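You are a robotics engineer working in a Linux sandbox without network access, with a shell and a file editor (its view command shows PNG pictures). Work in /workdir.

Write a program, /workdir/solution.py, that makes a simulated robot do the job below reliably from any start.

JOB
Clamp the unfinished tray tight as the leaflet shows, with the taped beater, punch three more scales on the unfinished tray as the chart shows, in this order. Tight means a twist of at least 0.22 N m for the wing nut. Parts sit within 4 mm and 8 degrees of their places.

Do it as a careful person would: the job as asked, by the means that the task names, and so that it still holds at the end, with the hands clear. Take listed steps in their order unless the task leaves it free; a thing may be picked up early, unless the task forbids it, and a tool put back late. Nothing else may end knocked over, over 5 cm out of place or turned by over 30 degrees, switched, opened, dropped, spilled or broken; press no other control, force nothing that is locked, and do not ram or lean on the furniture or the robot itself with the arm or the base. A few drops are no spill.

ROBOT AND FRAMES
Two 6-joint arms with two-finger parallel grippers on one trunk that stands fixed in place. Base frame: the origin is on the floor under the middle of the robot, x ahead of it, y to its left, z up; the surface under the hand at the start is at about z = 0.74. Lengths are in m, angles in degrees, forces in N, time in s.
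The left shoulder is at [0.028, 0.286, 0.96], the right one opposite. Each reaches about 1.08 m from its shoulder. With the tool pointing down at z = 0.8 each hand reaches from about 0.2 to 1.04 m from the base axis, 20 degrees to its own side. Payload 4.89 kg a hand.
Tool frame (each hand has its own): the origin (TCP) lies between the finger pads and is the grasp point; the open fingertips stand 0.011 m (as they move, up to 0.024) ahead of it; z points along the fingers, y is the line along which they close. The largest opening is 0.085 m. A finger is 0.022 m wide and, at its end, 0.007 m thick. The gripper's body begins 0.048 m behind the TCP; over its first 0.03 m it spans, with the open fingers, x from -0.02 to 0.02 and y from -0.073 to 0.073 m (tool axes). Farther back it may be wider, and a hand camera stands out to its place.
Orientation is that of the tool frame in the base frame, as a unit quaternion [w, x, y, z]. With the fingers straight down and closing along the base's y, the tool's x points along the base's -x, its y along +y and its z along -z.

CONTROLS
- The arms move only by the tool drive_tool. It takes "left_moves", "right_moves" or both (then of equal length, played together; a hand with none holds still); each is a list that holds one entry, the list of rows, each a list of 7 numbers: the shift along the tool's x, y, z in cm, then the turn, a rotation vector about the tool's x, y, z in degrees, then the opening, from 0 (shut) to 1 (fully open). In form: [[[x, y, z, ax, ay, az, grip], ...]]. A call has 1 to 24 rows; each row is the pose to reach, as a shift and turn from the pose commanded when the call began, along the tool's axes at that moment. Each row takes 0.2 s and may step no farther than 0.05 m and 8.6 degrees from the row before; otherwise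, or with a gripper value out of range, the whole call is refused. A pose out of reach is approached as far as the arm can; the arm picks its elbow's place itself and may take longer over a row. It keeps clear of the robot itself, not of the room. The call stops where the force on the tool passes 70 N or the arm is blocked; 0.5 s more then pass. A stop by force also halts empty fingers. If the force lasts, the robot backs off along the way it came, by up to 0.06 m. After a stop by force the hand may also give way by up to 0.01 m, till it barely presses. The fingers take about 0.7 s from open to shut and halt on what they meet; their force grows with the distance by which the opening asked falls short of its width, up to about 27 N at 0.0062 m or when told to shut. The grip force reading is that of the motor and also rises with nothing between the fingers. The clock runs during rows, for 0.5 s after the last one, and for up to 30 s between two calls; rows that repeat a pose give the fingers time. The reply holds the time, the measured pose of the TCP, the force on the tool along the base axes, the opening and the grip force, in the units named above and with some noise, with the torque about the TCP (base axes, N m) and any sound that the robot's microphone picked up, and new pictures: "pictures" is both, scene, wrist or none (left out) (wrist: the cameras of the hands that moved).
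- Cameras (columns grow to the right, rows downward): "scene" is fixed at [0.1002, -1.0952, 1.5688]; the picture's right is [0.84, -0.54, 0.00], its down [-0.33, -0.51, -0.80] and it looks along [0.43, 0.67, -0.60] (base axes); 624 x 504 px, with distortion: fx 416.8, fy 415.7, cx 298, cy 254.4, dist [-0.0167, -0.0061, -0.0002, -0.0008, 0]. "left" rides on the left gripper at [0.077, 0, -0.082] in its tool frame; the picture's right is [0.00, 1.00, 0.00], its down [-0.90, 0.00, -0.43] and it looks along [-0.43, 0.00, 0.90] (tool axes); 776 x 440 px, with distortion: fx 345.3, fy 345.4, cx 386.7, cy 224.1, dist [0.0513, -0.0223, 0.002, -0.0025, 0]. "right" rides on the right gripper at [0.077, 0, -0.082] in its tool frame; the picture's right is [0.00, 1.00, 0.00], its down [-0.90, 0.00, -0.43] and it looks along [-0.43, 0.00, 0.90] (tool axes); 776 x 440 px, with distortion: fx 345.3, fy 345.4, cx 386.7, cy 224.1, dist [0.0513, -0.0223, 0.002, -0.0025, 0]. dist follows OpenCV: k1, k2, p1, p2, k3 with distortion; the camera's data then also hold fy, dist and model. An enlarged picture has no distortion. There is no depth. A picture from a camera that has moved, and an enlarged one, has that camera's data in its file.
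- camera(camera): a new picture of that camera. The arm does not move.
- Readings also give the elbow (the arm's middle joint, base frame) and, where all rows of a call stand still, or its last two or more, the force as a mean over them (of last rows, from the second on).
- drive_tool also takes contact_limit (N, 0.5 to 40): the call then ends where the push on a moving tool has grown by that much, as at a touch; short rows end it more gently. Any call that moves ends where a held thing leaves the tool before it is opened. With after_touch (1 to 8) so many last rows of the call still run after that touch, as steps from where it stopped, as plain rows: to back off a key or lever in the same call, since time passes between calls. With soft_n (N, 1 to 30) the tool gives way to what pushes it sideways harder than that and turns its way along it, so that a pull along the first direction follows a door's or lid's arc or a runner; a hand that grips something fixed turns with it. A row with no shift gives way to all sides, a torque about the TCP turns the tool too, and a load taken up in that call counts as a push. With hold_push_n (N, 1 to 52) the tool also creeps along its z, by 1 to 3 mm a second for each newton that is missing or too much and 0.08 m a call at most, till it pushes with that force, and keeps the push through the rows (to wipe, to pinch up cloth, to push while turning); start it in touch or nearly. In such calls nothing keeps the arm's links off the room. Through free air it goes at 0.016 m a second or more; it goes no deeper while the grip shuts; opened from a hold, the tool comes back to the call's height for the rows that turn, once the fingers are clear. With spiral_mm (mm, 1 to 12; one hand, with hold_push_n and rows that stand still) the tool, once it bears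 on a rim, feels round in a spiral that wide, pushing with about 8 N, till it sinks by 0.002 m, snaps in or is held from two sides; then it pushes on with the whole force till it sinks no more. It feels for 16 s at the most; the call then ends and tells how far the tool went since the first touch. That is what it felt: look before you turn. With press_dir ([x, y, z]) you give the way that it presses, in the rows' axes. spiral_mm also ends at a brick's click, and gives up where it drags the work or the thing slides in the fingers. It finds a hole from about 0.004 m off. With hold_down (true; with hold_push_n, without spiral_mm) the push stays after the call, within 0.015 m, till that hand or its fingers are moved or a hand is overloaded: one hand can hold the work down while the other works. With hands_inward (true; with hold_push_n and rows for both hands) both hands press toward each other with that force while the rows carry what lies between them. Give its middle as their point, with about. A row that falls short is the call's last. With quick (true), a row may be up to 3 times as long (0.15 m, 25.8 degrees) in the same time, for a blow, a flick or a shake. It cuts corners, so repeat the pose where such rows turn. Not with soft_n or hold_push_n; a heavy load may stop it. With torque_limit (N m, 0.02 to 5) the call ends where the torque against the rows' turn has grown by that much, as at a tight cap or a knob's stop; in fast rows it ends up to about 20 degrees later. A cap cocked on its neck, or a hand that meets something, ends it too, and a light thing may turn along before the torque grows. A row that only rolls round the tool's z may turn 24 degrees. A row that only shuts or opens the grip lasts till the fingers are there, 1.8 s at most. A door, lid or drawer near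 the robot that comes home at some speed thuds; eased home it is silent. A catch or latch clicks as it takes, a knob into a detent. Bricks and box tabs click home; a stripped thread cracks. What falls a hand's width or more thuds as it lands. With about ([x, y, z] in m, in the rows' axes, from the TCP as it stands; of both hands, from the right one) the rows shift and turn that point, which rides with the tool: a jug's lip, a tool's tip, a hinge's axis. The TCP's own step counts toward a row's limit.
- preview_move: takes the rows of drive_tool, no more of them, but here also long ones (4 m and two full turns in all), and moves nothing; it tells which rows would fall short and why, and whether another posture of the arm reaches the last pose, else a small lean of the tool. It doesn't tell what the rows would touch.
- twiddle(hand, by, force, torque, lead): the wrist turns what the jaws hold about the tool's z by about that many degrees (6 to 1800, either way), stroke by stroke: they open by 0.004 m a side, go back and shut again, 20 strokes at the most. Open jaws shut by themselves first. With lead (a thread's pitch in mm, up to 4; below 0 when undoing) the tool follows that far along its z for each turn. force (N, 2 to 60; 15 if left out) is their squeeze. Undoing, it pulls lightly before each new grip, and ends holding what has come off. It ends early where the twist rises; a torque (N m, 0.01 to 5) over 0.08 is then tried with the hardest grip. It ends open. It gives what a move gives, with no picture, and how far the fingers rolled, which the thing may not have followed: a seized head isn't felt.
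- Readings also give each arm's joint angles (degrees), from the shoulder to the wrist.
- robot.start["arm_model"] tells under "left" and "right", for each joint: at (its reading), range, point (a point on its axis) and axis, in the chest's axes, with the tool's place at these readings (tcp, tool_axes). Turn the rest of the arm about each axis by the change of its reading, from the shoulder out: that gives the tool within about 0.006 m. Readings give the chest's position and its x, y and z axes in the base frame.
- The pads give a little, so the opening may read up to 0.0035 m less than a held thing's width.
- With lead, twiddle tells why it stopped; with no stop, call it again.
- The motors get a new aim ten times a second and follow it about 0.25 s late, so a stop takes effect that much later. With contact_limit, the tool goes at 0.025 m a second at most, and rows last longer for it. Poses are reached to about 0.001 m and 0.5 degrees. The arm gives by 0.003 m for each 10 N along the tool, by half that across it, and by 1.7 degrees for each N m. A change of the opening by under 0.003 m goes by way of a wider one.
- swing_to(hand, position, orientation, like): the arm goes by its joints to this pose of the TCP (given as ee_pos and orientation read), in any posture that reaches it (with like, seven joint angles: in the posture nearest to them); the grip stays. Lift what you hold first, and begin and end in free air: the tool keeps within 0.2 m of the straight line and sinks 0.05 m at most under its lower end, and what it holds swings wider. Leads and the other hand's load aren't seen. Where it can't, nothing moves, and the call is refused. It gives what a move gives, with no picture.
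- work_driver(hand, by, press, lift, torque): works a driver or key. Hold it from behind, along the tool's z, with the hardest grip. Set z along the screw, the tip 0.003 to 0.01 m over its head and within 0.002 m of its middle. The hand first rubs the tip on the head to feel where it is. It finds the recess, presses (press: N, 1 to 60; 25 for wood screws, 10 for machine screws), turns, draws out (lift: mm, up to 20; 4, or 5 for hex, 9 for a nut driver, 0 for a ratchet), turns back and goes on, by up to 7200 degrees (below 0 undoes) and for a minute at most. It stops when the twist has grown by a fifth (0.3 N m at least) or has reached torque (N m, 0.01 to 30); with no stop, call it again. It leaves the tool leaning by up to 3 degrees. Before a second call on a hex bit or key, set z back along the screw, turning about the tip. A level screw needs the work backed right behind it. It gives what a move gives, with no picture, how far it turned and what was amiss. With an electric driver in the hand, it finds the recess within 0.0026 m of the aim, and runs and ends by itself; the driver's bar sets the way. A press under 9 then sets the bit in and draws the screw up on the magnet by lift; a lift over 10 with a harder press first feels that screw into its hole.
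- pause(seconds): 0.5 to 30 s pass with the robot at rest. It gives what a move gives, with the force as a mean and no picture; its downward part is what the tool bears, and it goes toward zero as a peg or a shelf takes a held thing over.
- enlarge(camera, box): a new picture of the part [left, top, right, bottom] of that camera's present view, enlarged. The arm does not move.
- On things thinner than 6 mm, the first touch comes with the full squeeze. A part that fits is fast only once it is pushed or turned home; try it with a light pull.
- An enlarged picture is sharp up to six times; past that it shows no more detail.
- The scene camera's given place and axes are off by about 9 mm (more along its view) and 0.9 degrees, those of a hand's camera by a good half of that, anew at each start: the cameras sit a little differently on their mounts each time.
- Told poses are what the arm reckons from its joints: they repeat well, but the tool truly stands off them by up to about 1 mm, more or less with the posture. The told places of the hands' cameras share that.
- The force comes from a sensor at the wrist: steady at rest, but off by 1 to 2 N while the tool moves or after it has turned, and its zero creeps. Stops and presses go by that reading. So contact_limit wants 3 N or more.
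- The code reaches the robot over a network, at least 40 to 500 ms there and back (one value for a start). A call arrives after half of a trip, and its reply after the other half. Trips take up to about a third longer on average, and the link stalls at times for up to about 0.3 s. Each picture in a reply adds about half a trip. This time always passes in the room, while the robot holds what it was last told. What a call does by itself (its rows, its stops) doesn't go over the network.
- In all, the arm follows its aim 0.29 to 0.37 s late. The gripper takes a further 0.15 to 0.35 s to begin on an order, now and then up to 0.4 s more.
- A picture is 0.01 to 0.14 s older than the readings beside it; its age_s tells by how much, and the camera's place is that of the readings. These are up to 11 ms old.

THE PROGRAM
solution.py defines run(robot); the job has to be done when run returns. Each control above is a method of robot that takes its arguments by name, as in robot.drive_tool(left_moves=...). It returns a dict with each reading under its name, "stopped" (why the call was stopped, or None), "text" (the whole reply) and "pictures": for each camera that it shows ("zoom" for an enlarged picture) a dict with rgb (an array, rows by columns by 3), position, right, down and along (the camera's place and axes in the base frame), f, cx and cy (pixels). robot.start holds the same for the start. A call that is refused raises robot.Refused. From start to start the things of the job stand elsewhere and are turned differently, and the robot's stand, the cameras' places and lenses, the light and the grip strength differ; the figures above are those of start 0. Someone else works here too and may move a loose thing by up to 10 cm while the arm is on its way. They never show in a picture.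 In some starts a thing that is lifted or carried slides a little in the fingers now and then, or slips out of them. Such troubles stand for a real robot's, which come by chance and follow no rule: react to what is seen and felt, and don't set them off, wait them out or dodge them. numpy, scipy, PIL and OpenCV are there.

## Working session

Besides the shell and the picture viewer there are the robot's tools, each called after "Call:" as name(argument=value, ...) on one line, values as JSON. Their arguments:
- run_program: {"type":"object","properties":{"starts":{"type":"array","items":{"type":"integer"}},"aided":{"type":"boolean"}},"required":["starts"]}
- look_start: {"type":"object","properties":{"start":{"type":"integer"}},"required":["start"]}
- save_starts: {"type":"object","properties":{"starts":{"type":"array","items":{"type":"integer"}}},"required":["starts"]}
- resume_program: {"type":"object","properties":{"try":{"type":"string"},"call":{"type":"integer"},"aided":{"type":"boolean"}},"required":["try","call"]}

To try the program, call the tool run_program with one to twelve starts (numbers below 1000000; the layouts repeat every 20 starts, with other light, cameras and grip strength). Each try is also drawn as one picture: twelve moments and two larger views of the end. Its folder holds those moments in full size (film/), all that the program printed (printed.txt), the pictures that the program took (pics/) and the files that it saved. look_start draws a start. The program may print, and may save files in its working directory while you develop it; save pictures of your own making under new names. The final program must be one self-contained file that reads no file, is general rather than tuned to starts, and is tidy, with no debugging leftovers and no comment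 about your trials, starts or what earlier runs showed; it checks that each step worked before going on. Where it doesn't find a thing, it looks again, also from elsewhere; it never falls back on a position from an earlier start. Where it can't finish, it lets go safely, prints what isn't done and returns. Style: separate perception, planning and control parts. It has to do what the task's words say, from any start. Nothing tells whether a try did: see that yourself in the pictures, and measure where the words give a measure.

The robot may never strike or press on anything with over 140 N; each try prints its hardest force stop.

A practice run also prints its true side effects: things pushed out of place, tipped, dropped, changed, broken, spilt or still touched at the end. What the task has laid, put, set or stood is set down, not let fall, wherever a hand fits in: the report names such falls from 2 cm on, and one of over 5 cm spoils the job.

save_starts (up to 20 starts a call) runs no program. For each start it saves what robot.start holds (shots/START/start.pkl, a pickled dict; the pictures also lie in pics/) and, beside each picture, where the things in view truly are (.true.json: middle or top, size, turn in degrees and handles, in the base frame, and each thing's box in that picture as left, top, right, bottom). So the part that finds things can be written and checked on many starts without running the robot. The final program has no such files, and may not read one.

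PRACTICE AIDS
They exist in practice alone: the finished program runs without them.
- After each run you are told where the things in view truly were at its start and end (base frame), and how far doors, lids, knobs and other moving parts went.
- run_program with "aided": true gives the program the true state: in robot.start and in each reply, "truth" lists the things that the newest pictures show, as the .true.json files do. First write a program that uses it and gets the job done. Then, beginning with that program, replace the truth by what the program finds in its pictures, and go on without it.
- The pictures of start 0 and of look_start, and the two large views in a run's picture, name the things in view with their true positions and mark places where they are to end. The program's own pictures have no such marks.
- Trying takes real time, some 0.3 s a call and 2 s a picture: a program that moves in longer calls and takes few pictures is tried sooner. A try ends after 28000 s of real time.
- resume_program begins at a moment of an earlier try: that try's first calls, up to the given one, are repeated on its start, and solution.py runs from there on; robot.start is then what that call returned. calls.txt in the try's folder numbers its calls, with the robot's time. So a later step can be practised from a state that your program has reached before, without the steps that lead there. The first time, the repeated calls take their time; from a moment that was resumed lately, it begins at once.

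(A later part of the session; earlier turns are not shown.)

```bash
cd /workdir; cat src/c2_plan.py src/d0_hand.py
```

```text
# ---- Routes ---------------------------------------------------------------------------

TRAVEL_ROOM = 0.02


def hand_balls(opening):
    """Fingers, camera, plug and wrist as points and balls (x, y, z, radius) in the tool's frame."""
    half, tip = opening / 2, tip_reach(opening)
    stations = (-0.07, tip - 0.047, tip - 0.006, tip)
    points = [lattice(((0.03, 0.093), (-0.013, 0.013), (-0.108, -0.082)), (6, 3, 3)),
              lattice(((-0.055, -0.03), (-0.02, 0.02), (-0.11, -0.07)), (3, 4, 4)), ring(0.0375, -0.085)]
    for z in tip - np.array([0, 6, 11, 17, 23, 29, 38, 47, 57, 68, 80, 92, 110]) / 1000:
        wide = np.interp(z, stations, (0.02, 0.0145, 0.011, 0.011))
        outer = np.interp(z, stations, (0.063 + 0.22 * half, half + 0.0315, half + 0.0135, half + 0.008))
        finger = lattice(((-wide, wide), (half if z > -0.046 else 0.007, outer), (z, z)), (4, 5, 1))
        points += [finger, finger * [1, -1, 1]]
    return np.vstack([as_balls(np.vstack(points)), (0, 0, -0.12, 0.0375)])


def room_at(bench, arm, pose, balls, without=(), sink=0.0):
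    """The least room round the arm and these balls of the tool; below zero if the pose is out of reach."""
    if arm.slack(pose) < 0:
        return -1.0
    placed = moved_balls(pose, balls)
    whole = np.vstack([placed, arm.balls(pose)]) - [0, 0, sink, 0]
    return min(bench.room(whole, without), arm.own_room(pose, placed[::4]))


def plan_route(bench, arm, start, goal, balls, centre=0 * Z):
    """Way points to the goal: up, across at the lowest height that is clear, and down. None if none."""
    def clear(poses):
        return all(room_at(bench, arm, pose, balls, sink=0.015) > TRAVEL_ROOM for pose in poses)

    def detour(ends, outward, straighten):
        poses = arm.glide(*ends, centre=centre)
        middle = poses[(len(poses) - 1) // 2]
        if straighten:
            middle = hand_pose(place_of(middle), arm.attitude(middle)[2])
        return [ends[0], shift(outward * heading(bearing(place_of(middle) - arm.base))) @ middle, ends[1]]

    lowest = min(start[2, 3], goal[2, 3])
    for straighten, outward in itertools.product((False,) if centre.any() else (False, True), (0, 0.1, 0.2, -0.1)):
        for level in np.arange(lowest, max(lowest + 0.1, TABLE + 0.42), 0.025):
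            way = [raised(end, max(0.0, level - end[2, 3])) for end in (start, goal)]
            if not clear(way):
                continue
            way = detour(way, outward, straighten) if outward or straighten else way
            poses = [pose for a, b in zip(way, way[1:]) for pose in arm.glide(a, b, 0.025, centre)]
            if min(map(arm.slack, poses)) >= 0 and clear(poses[::4]) and clear(poses):
                return way + [goal]
    return None


# ---- Grasps ---------------------------------------------------------------------------

Grasp = namedtuple("Grasp", "pose width opening cost")

# Pinches as (point, closing axis, width): those to work with, and makeshift ones to lay a thing aside.
PINCHES = {
    "pad": [(0.066 * way + PAD_TOP / 2 * Z, way, 0.051) for way in heading(np.arange(0.0, 360, 45))],
    "strap": [(STRAP_TOP / 2 * Z, Y, 0.024)],
    "nut": [(0.021 * Z, X, 0.0455)],
    "beater": [(BEATER_TOP / 2 * Z - 0.02 * X, Y, 0.047)],
    "punch": [(0.058 * Z, Y, 0.0122)],
}
MAKESHIFTS = {
    "strap": [(STRAP_TOP / 2 * Z, X, 0.066)] + [(STRAP_TOP / 2 * Z + x * X, Y, 0.024) for x in (-0.024, 0.024)],
    "nut": [(0.027 * Z + x * X, Y, 0.0056) for x in (-0.021, 0.021)] + [(0.008 * Z, Y, 0.019)],
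    "beater": [(BEATER_TOP / 2 * Z + x * X, unit(Y + slope * Z), 0.047 + 0.02 * abs(slope))
               for x in (0.02, -0.01, 0.05) for slope in (0, -0.25, 0.25)]
              + [(BEATER_TOP / 2 * Z + 0.02 * X, Z, 0.030)],
}


def pinch_pose(point, closing, lean, width, floor):
    """The tool pose that pinches this point from above, with the fingertips just off the floor."""
    along = moved(turn(closing, lean), unit(closing * closing[2] - Z))
    pose = np.eye(4)
    pose[:3, :3] = np.c_[np.cross(closing, along), closing, along]
    corner = 0.011 * abs(pose[2, 0]) + width / 2 * abs(closing[2])
    depth = min(0.015, (point[2] - floor - 0.0025 - corner) / -along[2])
    return shift(point + (depth - tip_reach(width)) * along) @ pose


def grasps(thing, makeshift=False):
    """The ways to take hold of a thing as it lies, each with the tool's pose in the thing's frame."""
    if thing.kind == "tray":
        for angle, roll in itertools.product(np.arange(0.0, 360, 10), (90, -90)):
            pose = hand_pose(0.150 * heading(angle) + 0.0355 * Z, angle + 180, 51) @ turn(Z, roll)
            yield Grasp(pose, 0.003, 0.030, 0)
        return
    floor = moved(thing.pose, thing.skin)[:, 2].min()
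    most = 30 if makeshift else 10 if thing.kind == "beater" else 20
    leans = range(-most, most + 1, 10) if tilt_of(thing.pose) < 20 else range(-60, 61, 5)
    pinches = [(*pinch, 0) for pinch in PINCHES[thing.kind]]
    pinches += [(*pinch, 5) for pinch in MAKESHIFTS.get(thing.kind, ()) if makeshift]
    for (point, axis, width, cost), flip in itertools.product(pinches, (1, -1)):
        closing = flip * thing.pose[:3, :3] @ axis
        for lean in leans if abs(closing[2]) < 0.7 else ():
            pose = inverse(thing.pose) @ pinch_pose(moved(thing.pose, point), closing, lean, width, floor)
            yield Grasp(pose, width, min(width + 0.018, FULL_OPENING), cost)
            yield Grasp(pose, width, width + 0.008, cost + 2)


def backed(pose, distance):
    """A grasp drawn back out of its grip, as nearly upward as the fingers allow."""
    closing = pose[:3, 1]
    return shift(distance * unit(Z - closing * closing[2])) @ pose


def strain(arm, pose):
    """How awkward a pose is for the arm: much lean, a wound wrist, joints near their limits."""
    slack = min(arm.slack(pose), arm.slack(raised(backed(pose, 0.05), 0.05)))
    if slack < 1:
        return np.inf
    return (180 - tilt_of(pose)) / 10 + max(0.0, 20 - slack) / 6 + abs(arm.posture(pose)[0][5]) / 120


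def lane_room(bench, arm, pose, balls, thing):
    """The least room round the hand on its way from a grasp to free air."""
    lane = [backed(pose, distance) for distance in (0, 0.015, 0.03, 0.05)]
    least = np.inf
    for step in lane + [raised(lane[-1], 0.025), raised(lane[-1], 0.05)]:
        least = min(least, room_at(bench, arm, step, balls, (thing,)))
        if least < 0:
            break
    return least


def can_lift(bench, thing):
    skin = moved_balls(thing.pose, as_balls(thing.skin))
    return all(bench.room(skin + [0, 0, height, 0], (thing,)) > 0.001 for height in (0.04, 0.06, 0.08))


def plan_transfer(bench, arm, thing, goals, makeshift=False):
    """The easiest grasp that serves to take a thing and to set it at one of the goals: (grasp, goal)."""
    options = []
    for grasp in grasps(thing, makeshift) if thing.kind in ROUND or can_lift(bench, thing) else ():
        cost = grasp.cost + strain(arm, thing.pose @ grasp.pose)
        for goal in goals if cost < np.inf else ():
            swing = apart(thing.pose, goal)[1]
            options.append((cost + strain(arm, goal @ grasp.pose) + swing / 180, grasp, goal))
    options = sorted((option for option in options if option[0] < np.inf), key=lambda option: option[0])
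    rooms = {}

    def room(grasp, place):
        if (id(grasp), id(place)) not in rooms:
            balls = hand_balls(grasp.opening)
            rooms[id(grasp), id(place)] = lane_room(bench, arm, place @ grasp.pose, balls, thing)
        return rooms[id(grasp), id(place)]

    for wanted, extra_cost in ((0.008, 4), (0.004, np.inf), (0.0015, np.inf if makeshift else 0)):
        for cost, grasp, goal in options:
            if cost - options[0][0] < extra_cost and room(grasp, thing.pose) > wanted < room(grasp, goal):
                if plan_carry(bench, arm, thing, grasp, goal):
                    return grasp, goal
                rooms[id(grasp), id(goal)] = -1.0
    return None


def loaded_balls(thing, hold, width):
    return np.vstack([hand_balls(width), as_balls(moved(hold, thing.skin))])


def plan_carry(bench, arm, thing, grasp, goal):
    hold = inverse(grasp.pose)
    return plan_route(bench.after({thing: None}), arm, thing.pose @ grasp.pose, goal @ grasp.pose,
                      loaded_balls(thing, hold, grasp.width), place_of(hold))


def any_yaw(pose, step=30):
    return [pose @ turn(Z, yaw) for yaw in range(0, 360, step)]


def free_spots(benches, thing):
    """Places on the table near a thing that have room all round it on each of these benches."""
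    spots = Grid(*BENCH, 0.03).points(TABLE).reshape(-1, 3)
    size = BULKS[thing.kind][0]
    free = benches[0].from_edge(spots) > size + 0.04
    for bench, height in itertools.product(benches, (0.005, 0.06)):
        free &= bench.gaps(spots + height * Z, (thing,)) > size + 0.045
        free &= spots[:, 0] < bench.fronts.min() - size - 0.06
    return [shift(spot) for spot in sorted(spots[free], key=lambda spot: level_gap(spot, thing.middle()))]


def spots_near(bench, thing, pose):
    """This place on the table and places up to 3 cm beside it, as far as they are free."""
    spots = [pose @ shift(0, offset, 0) for offset in (0, 0.01, -0.01, 0.02, -0.02, 0.03, -0.03)]
    return [spot for spot in spots if bench.from_edge(place_of(spot))[0] > 0.015
            and bench.gaps(moved(spot, thing.skin), (thing,)).min() > -0.003]


def entry_height(bench, thing, goal):
    """How far over its goal a thing is still well clear of all that it has to pass on its way down."""
    skin = moved_balls(goal, as_balls(thing.skin))
    heights = np.arange(0.008, 0.2, 0.003)
    return next((height for height in heights if bench.room(skin + [0, 0, height, 0], (thing,)) > 0.02), 0.2)


def viewpoints(target, distance, yaw):
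    """Tool poses from which the hand's camera looks at the target from about this side."""
    for extra, pitch in itertools.product((0, 25, -25), (25, 10, 40, -10)):
        yield hand_pose(target, yaw + extra, pitch - 25.5) @ shift(-moved(CAMERA, distance * Z))


def search_places(bench, thing):
    """Where to look for a lost thing: under its last known place, then over the rest of the table."""
    last = np.r_[thing.middle()[:2], TABLE]
    places = Grid(bench.board[:2, 3] - (0.08, 0.9), bench.board[:2, 3] + (0.3, 0.3), 0.28).points(TABLE)
    return [last] + sorted((place for place in places.reshape(-1, 3) if bench.from_edge(place)[0] > 0.05),
                           key=lambda place: level_gap(place, last))


# ======================================================================================
# Control
# ======================================================================================


class Trouble(Exception):
    """A step did not go as it should; it may be tried again."""


class Hand:
    """One arm, with its gripper and its camera."""

    def __init__(self, robot, side, readings):
        self.robot, self.side, self.readings = robot, side, readings
        self.arm = Arm(side, robot.start)
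        self.opening = FULL_OPENING
        self.mount = self.wood = None
        self.load = self.hold = self.held_width = None

    def reading(self, name):
        return np.array(self.readings[f"{self.side}_{name}"], float)

    @property
    def pose(self):
        pose = shift(self.reading("ee_pos"))
        pose[:3, :3] = Rotation.from_quat(np.roll(self.reading("orientation"), -1)).as_matrix()
        return pose

    @property
    def width(self):
        return float(self.reading("width"))

    def drive(self, changes, openings=None, **options):
        """One call through these changes of the present pose. Tells whether something stopped it."""
        rows = [[float(value) for value in (*100 * place_of(change), *turn_of(change), opening / FULL_OPENING)]
                for change, opening in zip(changes, openings or itertools.repeat(self.opening))]
        try:
            self.readings.update(self.robot.drive_tool(**{f"{self.side}_moves": [rows]}, **options))
        except self.robot.Refused as refusal:
            raise Trouble(f"a move was refused: {refusal}") from refusal
        if self.load:
            self.check_load()
        return bool(self.readings["stopped"])

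    def check_load(self):
        thing = self.load
        thing.pose = self.pose @ self.hold
        if "left the tool" in (self.readings["stopped"] or ""):
            self.readings.update(self.robot.pause(seconds=1.0), stopped="slip")
        if self.width < 0.0012:
            self.forget_load(lost=True)
            raise Trouble(f"the {thing.kind} slipped out of the fingers")
        if self.width < self.held_width - 0.005:
            self.held_width = self.width
            raise Trouble(f"the {thing.kind} has turned in the fingers")

    def follow(self, poses, **options):
        for first in range(0, len(poses), 22):
            here = inverse(self.pose)
            if self.drive([here @ pose for pose in poses[first:first + 22]], **options):
                return True
        return False

    def move(self, *way, step=0.04):
        """Go through free air by these way points."""
        centre = place_of(self.hold) if self.load else 0 * Z
        step = min(step, 0.03) if self.load else step
        poses = []
        for start, goal in zip((self.pose, *way), way):
            poses += self.arm.glide(start, goal, step, centre)
        if self.follow(poses + [way[-1]]):
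            raise Trouble(f"the {self.side} hand was stopped on its way")
        if not is_near(self.pose, way[-1], 0.01, 4):
            raise Trouble(f"the {self.side} hand fell short of its goal")

    def touch(self, goal, force=5.0, step=0.0025):
        """Feel the way to the goal. Tells whether the tool met something."""
        return self.follow(self.arm.glide(self.pose, goal, step) + [goal], contact_limit=force)

    def grip(self, opening):
        self.opening = opening
        self.drive([np.eye(4)])

    def take_load(self, thing, hold):
        self.load, self.hold, self.held_width, thing.held = thing, hold, self.width, True

    def forget_load(self, lost=False):
        self.load.held, self.load.lost, self.load = False, lost, None

    def view(self, point=None, radius=None):
        """A picture from this hand's camera: all of it, or enlarged to this radius round a point."""
        if point is None:
            picture = self.robot.camera(camera=self.side)["pictures"][self.side]
        else:
            whole = self.robot.start["pictures"][self.side]
            size = np.array(whole["rgb"].shape[1::-1])
            x, y, depth = moved(inverse(self.pose @ CAMERA @ self.mount), point)
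            half = size * np.clip(whole["f"] * radius / depth / size[1], 1 / 12, 1 / 2)
            middle = np.clip(whole["f"] * np.array([x, y]) / depth + (whole["cx"], whole["cy"]), half, size - half)
            corners = [int(value) for value in (*middle - half, *middle + half)]
            picture = self.robot.enlarge(camera=self.side, box=corners)["pictures"]["zoom"]
        return View(picture, self.reading("ee_pos"), self.width, self.mount, self.wood)
```

```bash
cd /workdir; cat src/d1_skills.py src/d2_clamp.py src/d9_job.py dev/log.py dev/ed.py dev/lib.py
```

```text
# ---- Looking and carrying --------------------------------------------------------------

SURVEY = {"left": [((0.50, 0.10, 1.13), 0, -15), ((0.55, 0.12, 1.13), -85, -15)],
          "right": [((0.42, -0.66, 1.13), 0, -20), ((0.62, -0.68, 1.14), 0, -12), ((0.58, -0.62, 1.14), -90, -8),
                    ((0.58, -0.52, 1.14), 90, -15), ((0.56, -0.20, 1.14), 90, 0), ((0.42, -0.12, 1.14), 0, -25),
                    ((0.56, -0.10, 1.14), -80, -8), ((0.56, -0.10, 1.14), 0, -5)]}
REST = {"left": hand_pose((0.36, 0.56, 1.12)), "right": hand_pose((0.45, -0.66, 1.10))}
SURE = 0.45
HOVER = 0.055


class Worker:
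    """Both hands at the bench, with the skills to find, take and set down loose things."""

    def __init__(self, robot):
        readings = dict(robot.start)
        self.left, self.right = Hand(robot, "left", readings), Hand(robot, "right", readings)
        self.bench = None

    def survey(self):
        """Look over the whole table, calibrate both cameras on its grain, and find all the things."""
        views = {}
        self.right.move(hand_pose(*SURVEY["right"][0]))
        for hand in (self.left, self.right):
            views[hand.side] = []
            for viewpoint in SURVEY[hand.side]:
                hand.move(hand_pose(*viewpoint))
                views[hand.side].append(hand.view())
            if hand is self.left:
                hand.move(REST["left"])
        mounts, agreeing = calibrate(views)
        if agreeing < 200:
            raise Trouble("the views of the table do not agree")
        for hand in (self.left, self.right):
            hand.mount, hand.wood = mounts[hand.side], wood_tint(views[hand.side])
            for view in views[hand.side]:
                view.wood = hand.wood
        self.bench = read_bench(views["left"] + views["right"])
        if self.bench is None:
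            raise Trouble("the clamping board is not in view")

    def measure_studs(self):
        """See each stud from two sides: that gives its place, and the camera's error close to the hand."""
        hand, sightings = self.right, []
        for stud in self.bench.studs:
            outward = bearing(place_of(stud) - hand.arm.base)
            sightings.append([])
            for yaw in sorted((outward - 100, outward + 70), key=lambda a: abs(a - hand.arm.attitude(hand.pose)[2])):
                self.travel(hand, hand_pose(place_of(stud) + 0.06 * Z, yaw, -8))
                sightings[-1].append(hand.view(place_of(stud) - 0.015 * Z, 0.035))
        self.bench.studs, hand.mount = locate_studs(self.bench.studs, sightings, hand.mount)
        first, second = map(place_of, self.bench.studs)
        self.bench.board = shift((first + second) / 2 - STUD_TOP * Z) @ turn(Z, bearing(first - second) - 90)

    def route(self, hand, goal):
        if hand.load:
            balls, centre = loaded_balls(hand.load, hand.hold, hand.width), place_of(hand.hold)
        else:
            balls, centre = hand_balls(max(hand.opening, hand.width)), 0 * Z
        return plan_route(self.bench, hand.arm, hand.pose, goal, balls, centre)

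    def travel(self, hand, goal):
        """Go to the goal by a clear route; the way down is a move of its own, for a true aim."""
        way = self.route(hand, goal)
        if way is None:
            raise Trouble(f"there is no clear way for the {hand.side} hand")
        hand.move(*way[:-1])
        if not is_near(way[-2], goal, 0.001, 1):
            hand.move(goal, step=0.025)

    def look_round(self, hand, point, distance, radius, yaws):
        """Views of a place from each of these sides, as far as the hand gets there."""
        views, balls = [], hand_balls(FULL_OPENING)
        hand.opening = FULL_OPENING
        for yaw in yaws:
            for pose in viewpoints(point, distance, yaw):
                if room_at(self.bench, hand.arm, pose, balls, sink=0.015) > TRAVEL_ROOM and self.route(hand, pose):
                    self.travel(hand, pose)
                    views.append(hand.view(point, radius))
                    break
        return views

    def search(self, hand, thing):
        """Find a thing that is not where it was: near that place first, then all over the table."""
        size = max(BULKS[thing.kind])
        for place in search_places(self.bench, thing):
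            views = self.look_round(hand, place, 0.40, 0.25, (80, 0, -80))
            region = place[:2] - size - 0.2, place[:2] + size + 0.2
            for _, pose in candidates(self.bench, thing, views, region)[:3]:
                middle = middle_of(thing.kind, pose)
                near = self.look_round(hand, middle, 0.24 + size, size + 0.025, (-60, 30))
                score, pose = examine(self.bench, thing, pose, near)
                if score > SURE:
                    thing.pose, thing.lost = pose, False
                    return
        raise Trouble(f"the {thing.kind} is nowhere to be seen")

    def confirm(self, hand, thing):
        """Look from where the hand is that a thing lies as believed, and take in its exact pose."""
        view = hand.view(thing.middle(), max(BULKS[thing.kind]) + 0.025)
        score, pose = refit(thing.kind, thing.pose, [view])
        if score < SURE:
            thing.lost = True
            raise Trouble(f"the {thing.kind} is no longer where it was")
        thing.pose = pose

    def take(self, hand, thing, grasp):
        planned = thing.pose
        hand.opening = max(grasp.opening, 0.05) if thing.kind == "strap" and not grasp.cost else grasp.opening
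        self.travel(hand, backed(planned @ grasp.pose, HOVER))
        self.confirm(hand, thing)
        if not is_near(planned @ grasp.pose, thing.pose @ grasp.pose, 0.006, 10):
            raise Trouble(f"the {thing.kind} lies otherwise than planned for")
        goal = thing.pose @ grasp.pose
        hand.opening = grasp.opening
        hand.move(backed(goal, 0.025), step=0.02)
        if hand.touch(goal, 8.0, 0.004) and not is_near(hand.pose, goal, 0.003, 5):
            thing.lost = True
            raise Trouble(f"the fingers met something on their way to the {thing.kind}")
        hand.grip(0)
        if not max(0.0012, grasp.width - 0.006) < hand.width < grasp.width + 0.005:
            thing.lost = True
            hand.grip(grasp.opening)
            raise Trouble(f"the fingers did not close on the {thing.kind} as they should")
        hand.take_load(thing, inverse(hand.pose) @ thing.pose)

    def look_at_load(self, hand):
        thing = hand.load
        view = hand.view(thing.middle(), max(BULKS[thing.kind]) + 0.02)
        thing.pose = refit_held(thing.kind, thing.pose, view)
        hand.hold = inverse(hand.pose) @ thing.pose

    def put(self, hand, goal, opening):
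        """Carry the held thing over the goal, lower it till it is borne, let go, and look at it."""
        thing = hand.load
        above = raised(goal, entry_height(self.bench, thing, goal))
        self.travel(hand, raised(above, 0.012) @ inverse(hand.hold))
        self.look_at_load(hand)
        hand.move(above @ inverse(hand.hold), step=0.01)
        for _ in range(2):
            hand.touch(raised(hand.pose, goal[2, 3] - thing.pose[2, 3] - 0.008))
            if thing.pose[2, 3] < goal[2, 3] + 0.005:
                break
            hand.drive([np.eye(4)] * 2, hold_push_n=5, spiral_mm=5, press_dir=list(-hand.pose[2, :3]))
        else:
            raise Trouble(f"the {thing.kind} does not go down into its place")
        hand.forget_load()
        thing.pose = goal
        hand.grip(opening)
        hand.move(backed(hand.pose, HOVER), step=0.02)
        self.confirm(hand, thing)

    def plan_aside(self, hand, thing, benches):
        goals = [goal for spot in free_spots(benches, thing)[:3] for goal in any_yaw(spot, 45)]
        return plan_transfer(self.bench, hand.arm, thing, goals, makeshift=True)

    def transfer(self, hand, thing, plan):
        if plan is None:
            raise Trouble(f"there is no way to take the {thing.kind}")
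        grasp, goal = plan
        self.take(hand, thing, grasp)
        self.put(hand, goal, grasp.opening)

    def bring(self, thing, goals, distance, angle):
        """One try at having a thing lie at one of its goals; it is laid aside first if it lies badly."""
        hand = self.right
        if thing.lost:
            self.search(hand, thing)
        if not any(is_near(thing.pose, goal, distance, angle) for goal in goals):
            plan = plan_transfer(self.bench, hand.arm, thing, goals)
            self.transfer(hand, thing, plan or self.plan_aside(hand, thing, [self.bench]))
        return any(is_near(thing.pose, goal, distance, angle) for goal in goals)

    def let_go(self, hand):
        """Leave the hand empty and in free air; what it holds is set down on a free part of the table."""
        if hand.load:
            thing = hand.load
            for spot in free_spots([self.bench], thing):
                goal = shift(place_of(spot) - thing.middle() + 0.06 * Z) @ hand.pose
                if hand.arm.slack(raised(goal, -0.06)) > 0 and self.route(hand, goal):
                    self.travel(hand, goal)
                    break
            hand.touch(raised(hand.pose, TABLE - hand.pose[2, 3]), 4.0)
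            hand.forget_load(lost=True)
        if hand.opening == 0:
            hand.grip(min(hand.width + 0.014, FULL_OPENING))
        if hand.pose[2, 3] < TABLE + 0.2:
            hand.move(backed(hand.pose, HOVER), step=0.02)

    def persist(self, step, *arguments, tries=8):
        """Try a step till it tells that it is done; after trouble, free the right hand first."""
        for _ in range(tries):
            try:
                if step(*arguments):
                    return
            except Trouble as trouble:
                print(f"Trying again: {trouble}.")
                with contextlib.suppress(Trouble):
                    self.let_go(self.right)
        raise Trouble("it did not work in several tries")


# ---- Clamping the tray -----------------------------------------------------------------

THREAD_START, NUT_SEAT, THREAD_PITCH = -0.0152, -0.0227, 0.00125
TIGHT = 0.5


class Clamping:
    """The leaflet's steps: the pad, the tray, two straps, two wing nuts."""

    def __init__(self, worker):
        self.worker, self.bench, self.hand = worker, worker.bench, worker.right
        self.tray_seat = self.bench.board @ shift(0, 0, BOARD_TOP + PAD_TOP) @ turn(Z, -90)
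        self.nuts = []

    def seats(self, kind, stud):
        stud = shift(place_of(stud)) @ turn(Z, yaw_of(self.bench.board) + 90)
        if kind == "strap":
            return any_yaw(raised(stud, HEEL_TOP - STUD_TOP), 180)
        return any_yaw(raised(stud, THREAD_START), 30)

    def lay_pad(self):
        goals = any_yaw(raised(self.bench.board, BOARD_TOP), 30)
        self.worker.persist(self.worker.bring, self.bench.one("pad"), goals, 0.003, 16)

    def keep_in_reach(self, part):
        """Lay a part aside if the tray, once it is on the pad, would leave no room to take it."""
        if part.lost:
            self.worker.search(self.hand, part)
        later = self.bench.after({self.bench.one("tray"): self.tray_seat})
        if plan_transfer(later, self.hand.arm, part, self.seats(part.kind, self.bench.studs[0])):
            return True
        self.worker.transfer(self.hand, part, self.worker.plan_aside(self.hand, part, [self.bench, later]))
        return False

    def lay_tray(self):
        for part in self.bench.all("nut") + self.bench.all("strap"):
            self.worker.persist(self.keep_in_reach, part)
        self.worker.persist(self.worker.bring, self.bench.one("tray"), [self.tray_seat], 0.002, 3)

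    def fit_pair(self, kind, angle):
        """Put one part of this kind over each stud, the left one on the left."""
        parts = sorted(self.bench.all(kind), key=lambda part: -part.pose[1, 3])
        for part, stud in zip(parts, self.bench.studs):
            self.worker.persist(self.worker.bring, part, self.seats(kind, stud), 0.003, angle)
        return parts

    def lay_straps(self):
        self.fit_pair("strap", 6)

    def start_nuts(self):
        self.nuts = list(zip(self.fit_pair("nut", 16), self.bench.studs))

    def over_nut(self, nut, stud, offset, lowest):
        """The upright hand on the stud's axis at the nut's height, turned by offset from its wings."""
        ahead = bearing(place_of(stud) - self.hand.arm.base) - 15
        yaw = ahead + lowest + (yaw_of(nut.pose) + offset - ahead - lowest) % 180
        return hand_pose((*stud[:2, 3], nut.pose[2, 3] + 0.0285), yaw), yaw - ahead - lowest

    def reach_nut(self, nut, stud, offset, lowest, opening):
        """See how the wings stand and bring the open fingers down round them."""
        hand = self.hand
        hand.opening = 0.06
        self.worker.travel(hand, raised(self.over_nut(nut, stud, offset, lowest)[0], HOVER))
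        score, pose = wing_pose(nut.pose, hand.view(nut.middle(), 0.045))
        if score < 0.3:
            raise Trouble("the wing nut is not to be seen on its stud")
        nut.pose = pose
        goal, stroke = self.over_nut(nut, stud, offset, lowest)
        hand.opening = opening
        hand.move(raised(goal, 0.03), step=0.04)
        if hand.touch(goal, 8.0, 0.004):
            raise Trouble("the fingers met the wing nut")
        return stroke

    def run_down(self, nut, stud, depth):
        """Turn a nut by half turns, pinched by its wing tips, till it bears or is this deep on the stud."""
        hand = self.hand
        stroke = self.reach_nut(nut, stud, 90, -90, 0.058)
        hand.grip(0)
        while True:
            if hand.width < 0.04:
                raise Trouble("the fingers missed the wing tips")
            before = hand.pose
            rolls = [turn(Z, angle) for angle in np.linspace(0, stroke, int(stroke / 23) + 2)[1:]]
            bears = hand.drive(rolls, torque_limit=0.12)
            turned = apart(before, hand.pose)[1]
            nut.pose = raised(nut.pose, -THREAD_PITCH * turned / 360) @ turn(Z, -turned)
            if bears or nut.pose[2, 3] < stud[2, 3] + depth:
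                break
            stroke = 180
            back = [turn(Z, angle) for angle in np.linspace(0, -180, 9)]
            axis = shift(stud[:2, 3], nut.pose[2, 3] + 0.0285)
            sunk = shift(place_of(inverse(hand.pose) @ axis)) @ back[-1]
            hand.drive(back + [sunk, sunk], [0.058] * 10 + [0])
        hand.grip(0.058)
        hand.move(raised(hand.pose, 0.04))
        return bears or depth > NUT_SEAT

    def tighten(self, nut, stud):
        """Turn a nut with both fingers as a fork behind its wings, till the wrist feels it tight."""
        hand = self.hand
        stroke = self.reach_nut(nut, stud, 0, -20, 0.028) + 140
        hand.drive([turn(Z, 15), turn(Z, 30), turn(Z, 30)])
        idle, twist, turned = hand.reading("ft_torque")[2], 0.0, 30
        while twist < TIGHT and turned < stroke - 24:
            before = hand.pose
            hand.drive([turn(Z, angle) for angle in range(1, 25)], torque_limit=max(TIGHT - twist, 0.05))
            twist = abs(hand.reading("ft_torque")[2] - idle)
            turned += max(apart(before, hand.pose)[1], 1)
        nut.pose = nut.pose @ turn(Z, min(0, 44 - turned))
        hand.drive([turn(Z, -20)])
        hand.drive([turn(Z, -10)])
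        hand.move(raised(hand.pose, 0.04))
        return twist >= TIGHT

    def tighten_nuts(self):
        """Bring both nuts down before either is tightened, so that the tray stays level."""
        first, second = self.nuts
        self.worker.persist(self.run_down, *first, NUT_SEAT + 0.0008, tries=4)
        for nut in (second, first):
            self.worker.persist(self.run_down, *nut, NUT_SEAT - 0.004, tries=4)
        for nut in (first, second, first):
            self.worker.persist(self.tighten, *nut)


# ---- The job ---------------------------------------------------------------------------


def look_over(worker):
    worker.survey()
    for thing in worker.bench.things:
        if thing.lost:
            worker.search(worker.right, thing)
            thing.home = thing.pose
    worker.measure_studs()
    return True


def run(robot):
    worker = Worker(robot)
    worker.persist(look_over, worker, tries=3)
    clamping = Clamping(worker)
    for step in (clamping.lay_pad, clamping.lay_tray, clamping.lay_straps, clamping.start_nuts,
                 clamping.tighten_nuts):
        step()
    worker.travel(worker.right, REST["right"])

# ================= DEV ONLY =================
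import pickle, time, traceback
np.set_printoptions(precision=4,suppress=True,linewidth=200)
D=dict(n=0,views={},truth=[],log=[],W=None)
def log(*a,show=False):
    t=D['W'].right.readings['time_s'] if D['W'] else 0
    s=f'{t:6.1f} '+' '.join(str(x) for x in a); D['log'].append(s)
    if show: print(s)
def ps(T): return f'({T[0,3]*1000:.1f},{T[1,3]*1000:.1f},{T[2,3]*1000:.1f} y{yaw_of(T):.1f} t{tilt_of(T):.1f})'
def terr(th):
    c=[t for t in D['truth'] if th.kind in t['name']]
    if not c: return 'no truth'
    t=min(c,key=lambda t:np.linalg.norm(t['centre']-th.middle()))
    return f"err{((th.middle()-t['centre'])*1000).round(1)} yaw{wrap(yaw_of(th.pose)-t['yaw'],180 if th.kind in('nut','strap') else 360):.1f} tilt {tilt_of(th.pose):.1f}/{t['tilt']}"
class Spy:
    def __init__(s,r): s.r=r; s.start=r.start; s.Refused=r.Refused
    def __getattr__(s,n):
        def f(**k):
            D['n']+=1; o=getattr(s.r,n)(**k)
            if n in('camera','enlarge'): D['truth']=o.get('truth') or []; D['pic']=list(o['pictures'].values())[0]
            ex=[l for l in o['text'].split('\n') if l.startswith('heard')]
            if o.get('stopped') or ex: log('   call',D['n'],[x for x in k if 'moves' not in x],(o['stopped'] or '')[:110],ex or '')
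            return o
        return f
def patch(cls,name,after=None,before=None):
    f=getattr(cls,name)
    def g(*a,**k):
        if before: before(*a,**k)
        r=None
        try: r=f(*a,**k); return r
        except Trouble as e: r='!'+str(e); raise
        finally:
            if after: after(r,*a,**k)
    setattr(cls,name,g)
def keep(v,h,*a,**k):
    p=dict(D['pic']); p['rgb']=cv2.imencode('.png',np.asarray(p['rgb'],np.uint8))[1]
    D['views'][D['n']]=dict(pic=p,args=(h.reading('ee_pos'),h.width,h.mount,h.wood),side=h.side,truth=D['truth'],things=[(t.kind,t.pose) for t in D['W'].bench.things] if D['W'].bench else [])
patch(Worker,'__init__',lambda r,w,*a:D.update(W=w))
patch(Hand,'view',keep)
patch(Worker,'survey',lambda r,w:log('survey',r,*[f'{t.kind}{"LOST" if t.lost else ps(t.pose)}' for t in w.bench.things],'fronts',(np.percentile(w.bench.fronts,[0,100])-w.bench.board[0,3]).round(3)))
patch(Worker,'measure_studs',lambda r,w:log('studs',r,*map(ps,w.bench.studs),ps(w.bench.board)))
patch(Worker,'confirm',lambda r,w,h,t:log(' confirm',D['n'],t.kind,f'{D.get("score",0):.2f}',ps(t.pose),terr(t),r or ''))
patch(Worker,'look_at_load',lambda r,w,h:log(' load',D['n'],h.load.kind,'slid',(1000*(h.hold-D['hold'])[:3,3]).round(1),f'{apart(h.hold,D["hold"])[1]:.1f}',terr(h.load)),lambda w,h:D.update(hold=h.hold))
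patch(Worker,'take',lambda r,w,h,t,g:log('take',D['n'],t.kind,ps(h.pose),'w',h.width,'cost',g.cost,r or ''))
patch(Worker,'put',lambda r,w,h,g,*a:log('put',D['n'],ps(g),r or ''))
patch(Worker,'search',lambda r,w,h,t:log('search',D['n'],t.kind,ps(t.pose),terr(t),r or ''))
patch(Hand,'touch',lambda r,h,g,*a,**k:log('  touch',r,'left',(1000*(h.pose-g)[:3,3]).round(1),'F',h.reading('ft_force')))
patch(Clamping,'reach_nut',lambda r,c,n,*a:log(' nut',D['n'],r,terr(n)))
patch(Clamping,'run_down',lambda r,c,n,s,d:log('run_down',D['n'],r,f'{(n.pose[2,3]-s[2,3])*1000:.1f}'))
patch(Clamping,'tighten',lambda r,c,n,s:log('tighten',D['n'],r))
patch(Hand,'drive',lambda r,h,*a,**k:k.get('torque_limit') and log('  roll',f'{yaw_of(h.pose):.1f}','w',h.width,'F',h.reading('ft_force'),'T',h.reading('ft_torque')))
_refit=refit
def refit(*a,**k):
    r=_refit(*a,**k); D['score']=r[0]; return r
_run=run
def run(robot):
    t0=time.process_time()
    try: (globals().get('experiment') or _run)(Spy(robot))
    except Exception: log('EXC',traceback.format_exc()[-700:],show=True)
    log('end calls',D['n'],f'cpu {time.process_time()-t0:.0f}',show=True)
    open('log.txt','w').write('\n'.join(D['log'])+'\n'); pickle.dump(D['views'],open('views.pkl','wb'))
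def sub(f,a,b,n=1):
    import glob
    p=glob.glob(f'/workdir/src/{f}*')[0]; s=open(p).read()
    assert s.count(a)>=1,('missing',f,a[:60]); assert n!=1 or s.count(a)==1,('many',f,a[:60])
    open(p,'w').write(s.replace(a,b))
def between(f,a,b,new):
    import glob
    p=glob.glob(f'/workdir/src/{f}*')[0]; s=open(p).read(); i=s.index(a); j=s.index(b,i+1) if b else len(s)
    open(p,'w').write(s[:i]+new+s[j:])
import glob,pickle,time,sys,os
import numpy as np
np.set_printoptions(precision=4,suppress=True,linewidth=170)
for _f in sorted(glob.glob('/workdir/src/*.py')): exec(compile(open(_f).read(),_f,'exec'))
S37=[20,21,22,23,26,29,30,31,32,33,35,38]
def raw37(s): return pickle.load(open(f'/workdir/runs/037_start{s}/o.pkl','rb'))
def load37(s):
    d=raw37(s); m=pickle.load(open(f'/workdir/runs/037_start{s}/mount.pkl','rb'))
    return {n:View(p,p['tool'][:3,3],p['width'],m['left' if n in('l0','l1') else 'right']) for n,p in d.items() if n!='truth'},d
def u8(a,lo=0,hi=255):
    a=np.clip((np.asarray(a,float)-lo)/(hi-lo)*255,0,255).astype(np.uint8); return np.ascontiguousarray(np.dstack([a]*3) if a.ndim==2 else a)
def mont(ims,cols,name='a',W=1600,labels=None):
    w=W//cols; h=int(max(i.shape[0]/i.shape[1] for i in ims)*w); out=[]
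    for k,i in enumerate(ims):
        i=cv2.resize(u8(i),(w,int(w*i.shape[0]/i.shape[1])),interpolation=cv2.INTER_AREA if i.shape[1]>w else cv2.INTER_LINEAR); o=np.zeros((h,w,3),np.uint8); o[:len(i)]=i[:h]
        if labels: cv2.putText(o,str(labels[k]),(3,14),0,.45,(0,255,0),1)
        out.append(o)
    while len(out)%cols: out.append(out[0]*0)
    cv2.imwrite(f'/workdir/view/{name}.png',np.vstack([np.hstack(out[i:i+cols]) for i in range(0,len(out),cols)])[...,::-1])
def dots(im,px,c=(0,255,0),r=1):
    for p in np.reshape(px,(-1,2)):
        if abs(p).max()<5000: cv2.circle(im,(int(p[0]*16),int(p[1]*16)),int(r*16),c,-1,cv2.LINE_AA,4)
    return im
def load37(s):
    d=raw37(s); m=pickle.load(open(f'/workdir/runs/037_start{s}/mount.pkl','rb'))
    V={n:View(p,p['tool'][:3,3],p['width'],m['left' if n in('l0','l1') else 'right']) for n,p in d.items() if n!='truth'}
    w=wood_tint([V[f'r{i}'] for i in range(8)]); wl=wood_tint([V['l0'],V['l1']])
    for n,v in V.items(): v.wood=wl if n in('l0','l1') else w
    return V,d
def tpose(t): return shift(t['centre'][:2],t['foot_top_z'][0])@turn(Z,t['yaw'])
def draw(v,shape,pose,im=None,c=(0,255,0),r=1,crop=None):
    im=u8(v.rgb*(.6+.4*v.clear[...,None])) if im is None else im; P=[]
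    for cue,p,n in shape.outline(pose,v): P.append(v.project(moved(pose,p))); dots(im,P[-1],c,r)
    if crop and P:
        P=np.vstack(P); m=(P.min(0)+P.max(0))/2; h=int(np.ptp(P,axis=0).max()*crop); im=cv2.getRectSubPix(im,(h,h),tuple(map(float,m)))
    return im
import json
def true_bench(s):
    th={}
    for c in ['scene','left','right']:
        for t in json.load(open(f'/workdir/shots/{s}/pics/000_{c}.true.json'))['things']: th[(t['name'],str(t.get('centre')))]=t
    T=[t for t in th.values() if t['name'].split()[-1] in BULKS]
    P=[t for t in T if 'punch' in t['name']]
    if not P: return None,None
    P=P[0]['centre']; B=shift(P[0]-.184,P[1]-.16,TABLE); g=Grid(*BENCH,.005); x,y=g.xy[...,0],g.xy[...,1]
    b=Bench(B,g,(x>B[0,3]-.2)&(x<B[0,3]+.58)&(y<B[1,3]+.34)); b.block=shift(P[:2],TABLE); b.things=[Thing(t['name'].split()[-1],tpose(t)) for t in T]
    b.note_tall_things((x>B[0,3]+.58)|((x>B[0,3]+.36)&(abs(y-B[1,3])<.22)))
    return b,pickle.load(open(f'/workdir/shots/{s}/start.pkl','rb'))
def runviews(run,s):
    d=pickle.load(open(f'/workdir/runs/{run:03d}_start{s}/views.pkl','rb')); out={}
    for n,e in d.items():
        p=dict(e['pic']); p['rgb']=cv2.imdecode(p['rgb'],1); v=View(p,*e['args']); v.truth=e['truth']; v.things=e['things']; v.side=e['side']; v.extra=e.get('extra'); out[n]=v
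    return out
def vtruth(v,kind,near=None):
    c=[t for t in v.truth if kind in t['name']]; near=place_of(v.tool) if near is None else near
    return min(c,key=lambda t:np.linalg.norm(t['centre']-near))
```

```bash
cd /workdir; ls -t dev | head -30; cat dev/x1.py; cat dev/par0.py; cat dev/t8.py; cat dev/wd.py
```

```text
x1.py
t7.py
lib.py
t9.py
log.py
t8.py
ed.py
t6.py
t5.py
t4.py
t3.py
mount8.pkl
t2.py
t1.py
t_cal.py
collect1.py
wd.py
th.py
ctl0.py
par0.py
pm.py
pun0.py
geo3.py
scales8.npy
geo2.py
geo1.py
cal2.py
cal1.py
cal0.py
pk.py
def experiment(robot):
    w=Worker(robot); h=w.right
    def tr():
        for cam in('right','scene'):
            for t in robot.camera(camera=cam)['truth']:
                if 'tray' in t['name']: return shift(t['centre'][:2],t['centre'][2]-.021)@turn(Z,t['yaw']),t['tilt']
    h.move(hand_pose([.55,-.6,1.05])); out=[]
    for d in(0,.007,.014,0,.007,.014):
        h.opening=.03 if d==0 else .018
        def G(P): return hand_pose(place_of(P)+.15*heading(az)+.0355*Z,az+180,51+d*500)@turn(Z,roll)@shift(0,0,d)
        try:
            P,t=tr()
            if t>3: break
            az,roll=max(itertools.product((-150,-120,-90,-60),(90,-90)),key=lambda a:min(30,h.arm.slack(hand_pose(place_of(P)+.15*heading(a[0])+.0355*Z,a[0]+180,51)@turn(Z,a[1]))))
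            h.move(raised(backed(G(P),.06),.08),backed(G(P),.06)); P,t=tr(); h.move(backed(G(P),.05)); st=h.touch(G(P),8,.004); h.grip(0); w0=h.width
            P,t=tr(); hold=inverse(h.pose)@P; A=h.pose; s=f'd{d*1000:.0f} {"T" if st else ""} F{h.reading("grip_force"):.0f} w{w0*1000:.1f} t{t}'
            for M in(raised(A,.12),raised(P@turn(Z,20)@shift(.03,0,0)@inverse(hold),.15),raised(A,.12)):
                h.move(M,step=.03); Q,t=tr(); s+=f' | {(1000*(inverse(h.pose)@Q-hold)[:3,3]).round().astype(int)} t{t} w{h.width*1000:.1f}'
            h.move(raised(A,.004),step=.015); h.grip(.02); h.move(backed(A,.06),raised(backed(A,.06),.08))
        except Trouble as e:
            s+=' !'+str(h.readings['stopped'])[30:60]; h.grip(.03); h.move(raised(h.pose,.1))
        print(s)
KEYS=[(0.6315,0.296),(0.5276,0.188),(0.5264,0.1935),(0.5814,0.2682),(0.6128,0.2019),(0.5415,0.1457),(0.5213,0.2061),(0.5373,0.157),(0.5951,0.167),(0.5261,0.1937),(0.5066,0.2405),(0.616,0.2714)]
ZS=[1.0382,1.0362,1.1359,1.0864,1.0636,1.115,1.0522,1.0594,1.1118,1.0873,1.1226,1.1115]
def index(robot): return int(np.argmin(np.linalg.norm(np.c_[KEYS,ZS]-robot.start['left_ee_pos'],axis=1)))
def prep(robot):
    g=Rig(robot); L=Arm(g,'left'); A=Arm(g,'right')
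    B=np.array([.4553,-.13,0]); L.move([.35,.55,1.1],DOWN); A.grip=.88
    for k in range(4):
        A.grip=.88
        for h in(.87,.81):
            pad,_=get(g,'pad'); A.move(pad+[0,-.066,h],DOWN)
        pad,_=get(g,'pad'); A.move(pad+[0,-.066,.8]); A.move(pad+[0,-.066,.76],DOWN,hold=1); A.jaw(0)
        if not A.move(pad+[0,-.066,.85],DOWN): break
    A.move(B+[0,-.066,.85],DOWN); A.move(B+[0,-.066,.794],DOWN,step=.01)
    A.jaw(.07); A.move(B+[0,-.066,.95])
    az=160; R=att(az+90+180,51,az+180); A.grip=.42
    for k in range(3):
        A.grip=.42
        for h in(.1,0,0):
            tr,yaw=get(g,'tray'); gp=tr+hd(az)*.150+Z*.775; A.move(gp-R[:,2]*.06+Z*h,R)
        A.move(gp,R,step=.01,hold=1); A.jaw(0)
        if not A.move(gp+Z*.2,R,step=.02): break
    R=rot(Z,-20)@R; az-=20
    A.move(B+hd(az)*.152+Z*.975,R,step=.03); A.move(B+hd(az)*.152+Z*.84,R,step=.02,hold=1); c,_=get(g,'tray',cam='right')
    A.move(np.r_[(A.p+B-c)[:2],.8195],R,step=.005); A.jaw(.03); A.move(A.p-R[:,2]*.06);A.move(A.p+Z*.15); A.move([.5,-.1,1.05],DOWN)
    return g,L,A,B
def take_beater(g,A,off):
    for k in range(4):
        A.grip=.9
        for h in(1,.82,.81):
            c,y=get(g,'beater'); gp=c+hd(y)*off; A.move(gp+Z*h,att(y))
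        A.move(gp+Z*.765,step=.02,hold=1); A.jaw(0)
        if not A.move(gp+Z*1.0,step=.02): break
    A.move([.55,-.5,1.0],att(0),step=.03,astep=5)
def take_punch(g,L):
    P=np.array([.640,.03,.808])
    L.grip=.4; p,R=at(-45,P,.05); L.move(p+Z*.1,R); L.move(p,R); L.move(*at(-45,P),step=.01,hold=1); L.jaw(0)
    L.play([at(h,P+Z*.004) for h in np.linspace(-45,-90,10)]+[at(-90,P+Z*.001)]); L.jaw(.03)
    L.play([at(h,P) for h in np.linspace(-90,-45,8)]); L.jaw(0)
    L.move(L.p+Z*.05,step=.01); L.move(L.p+Z*.1)
def place(g,L,T):
    T=np.r_[T,.795]; L.move(*at(-90,T+Z*.16)); L.move(*at(-90,T+Z*.09),hold=1); L.move(L.p-Z*.044,step=.002,contact_limit=3); L.move(L.p-Z*.001)
    return T
def see(g,L,T,n): L.move(L.p+Z*.02,hold=1); L.shot(n,T,3); g.save()

def tr(g,name,cam):
    return [(t['centre'],t['yaw'],t['tilt']) for t in g.r.camera(camera=cam)['truth'] if name in t['name']]
def regrip(g,A,off):
    p=np.array([.6,-.58,1]); A.move(p,att(0)); p[2]=.85; A.move(p); A.move(np.r_[p[:2],.765],step=.015); A.jaw(.08); c,y=get(g,'beater',cam='right'); A.move(c+hd(y)*off+Z*.766,att(y),hold=1); A.jaw(0); A.move(A.p+Z*.28,step=.035)
def blow(g,A,p,path,yaw=0):
    ps=[(p+Z*h,att(yaw,a)) for h,a in path]
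    A.move(*ps[0],hold=1); t=g.last['time_s']; st=A.raw(A.rows(ps[1:]),quick=True); dt=g.last['time_s']-t-.9-.2*(len(ps)-1)
    ex=[l for l in g.last['text'].split('\n') if l.startswith(('heard','stops so'))]
    A.move(p+Z*.1,att(yaw)); return f"dt{dt:.1f} {(st or '')[60:140]} {ex} {tr(g,'beater','right')}"
from lib import *
from multiprocessing import Pool
def job(s):
    b,st=true_bench(s)
    A=Arm('right',st); o=f'{s} '
    def do(t,goals,tag=''):
        nonlocal o
        t0=time.process_time(); r=plan_transfer(b,A,t,goals,bool(tag)); dt=time.process_time()-t0
        if r is None: o+=f'| {tag}{t.kind} NONE {dt:.0f}s '; return False
        g,goal=r; T=t.pose@g.pose; rm=min(lane_room(b,A,p@g.pose,hand_balls(g.opening),t) for p in(t.pose,goal))
        o+=f'| {tag}{t.kind} '+(f'az{bearing(place_of(T)-place_of(t.pose)):.0f}>{bearing(place_of(goal@g.pose)-place_of(goal)):.0f}' if t.kind=='tray' else f'l{180-tilt_of(T):.0f}'+(f' c{g.cost}' if g.cost else ''))+(f' r{rm*1000:.0f}' if rm<.006 else '')+(f' {dt:.0f}s ' if dt>2 else ' '); t.pose=goal; return True
    do(b.one('pad'),any_yaw(b.board@shift(0,0,BOARD_TOP)))
    G=b.board@shift(0,0,.044)@turn(Z,-90); tray=b.one('tray')
    def seats(t,i):
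        S=b.studs[i]
        return [raised(S,HEEL_TOP-STUD_TOP)@turn(Z,a) for a in(90,-90)] if t.kind=='strap' else any_yaw(raised(S,-.0152))
    for t in b.all('strap')+b.all('nut'):
        f=b.after({tray:G}); r=plan_transfer(f,A,t,seats(t,0)+seats(t,1))
        if r is None: do(t,[g for p in free_spots([b,f],t)[:3] for g in any_yaw(p,45)],'*')
    do(tray,[G]); tray.pose=G
    for k in('strap','nut'):
        for i,t in enumerate(sorted(b.all(k),key=lambda t:-t.pose[1,3])): do(t,seats(t,i))
    t=b.one('beater'); W=[shift(b.board[0,3]-.12,b.board[1,3]-.07,1.0)]
    if not plan_transfer(b,A,t,W):
        for sp in spots_near(b,t,t.pose):
            f=b.after({t:sp})
            if plan_transfer(f,A,f.one('beater'),W): o+=f' d{apart(sp,t.pose)[0]*1000:.0f}'; do(t,[sp],'*'); break
    do(t,W)
    return o
if __name__=='__main__':
    with Pool(2) as P:
        for o in P.imap(job,[int(a) for a in sys.argv[1:]] or range(20)): print(o,flush=True)
# wd.py pattern... : width of the new arc near the picture centre (ortho-rectified on z=.795)
import sys,cv2,numpy as np,pickle,glob
from scipy.ndimage import map_coordinates as mc
from scipy.optimize import minimize
def prof(p,c,hdg,rs,angs,z=.795):
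    a=np.radians(hdg+angs); P=np.stack([c[0]+np.outer(np.cos(a),rs),c[1]+np.outer(np.sin(a),rs),np.full((len(a),len(rs)),z)],-1)-p['position']
    zc=P@p['along']; return mc(p['g'],[p['cy']+p['f']*(P@p['down'])/zc,p['cx']+p['f']*(P@p['right'])/zc],order=1)
for pat in sys.argv[1:]:
  for f in sorted(glob.glob(f'runs/{pat}/o.pkl'),key=lambda s:int(s.split('start')[1].split('/')[0])):
    for n,p in pickle.load(open(f,'rb')).items():
        if not isinstance(p,dict) or 'rgb' not in p: continue
        p['g']=p['rgb'].astype(float).mean(2); o=np.array(p['position']); al=np.array(p['along'])+(388-p['cx'])/p['f']*np.array(p['right'])+(221-p['cy'])/p['f']*np.array(p['down']); c0=(o+al*(.795-o[2])/al[2])[:2]
        hdg=p.get('hdg',-90); A=np.linspace(-75,75,31)
        def sc(c,r=.0064):
            q=prof(p,c,hdg,r+np.array([-.0009,0,.0009]),A); return np.mean(np.clip(q[:,1]-np.maximum(q[:,0],q[:,2]),-5,25))
        G=[(sc(c0+[x,y],r),x,y,r) for x in np.arange(-.008,.008,.0004) for y in np.arange(-.016,.016,.0004) for r in(.006,.0065,.007)]
        s,x,y,r=max(G)
        def f2(v):
            q=prof(p,c0+v[:2]/1e3,hdg,v[2]/1e3+np.array([-.0009,-.0002,0,.0002,.0009]),A); return -np.mean(q[:,1:4].mean(1)-(q[:,0]+q[:,4])/2)
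        v=minimize(f2,np.array([x,y,r])*1e3,method='Nelder-Mead',options=dict(initial_simplex=np.array([x,y,r])*1e3+np.vstack([np.zeros(3),.15*np.eye(3)]))).x/1e3
        d=np.linspace(-.001,.001,41); q=prof(p,c0+v[:2],hdg,v[2]+d,np.r_[-75:-50:2,50:75:2]); bg=(q[:,:4].mean(1)+q[:,-4:].mean(1))/2
        e=q-bg[:,None]; w=np.median(e.sum(1)/e.max(1))*.05*.0064/v[2]
        print(f[5:8],f.split('start')[1].split('/')[0],n,'| score %.0f r %.1f width %.2f peak %.0f bg %.0f'%(s,v[2]*1e3,w,np.median(q.max(1)),np.median(bg)))
```

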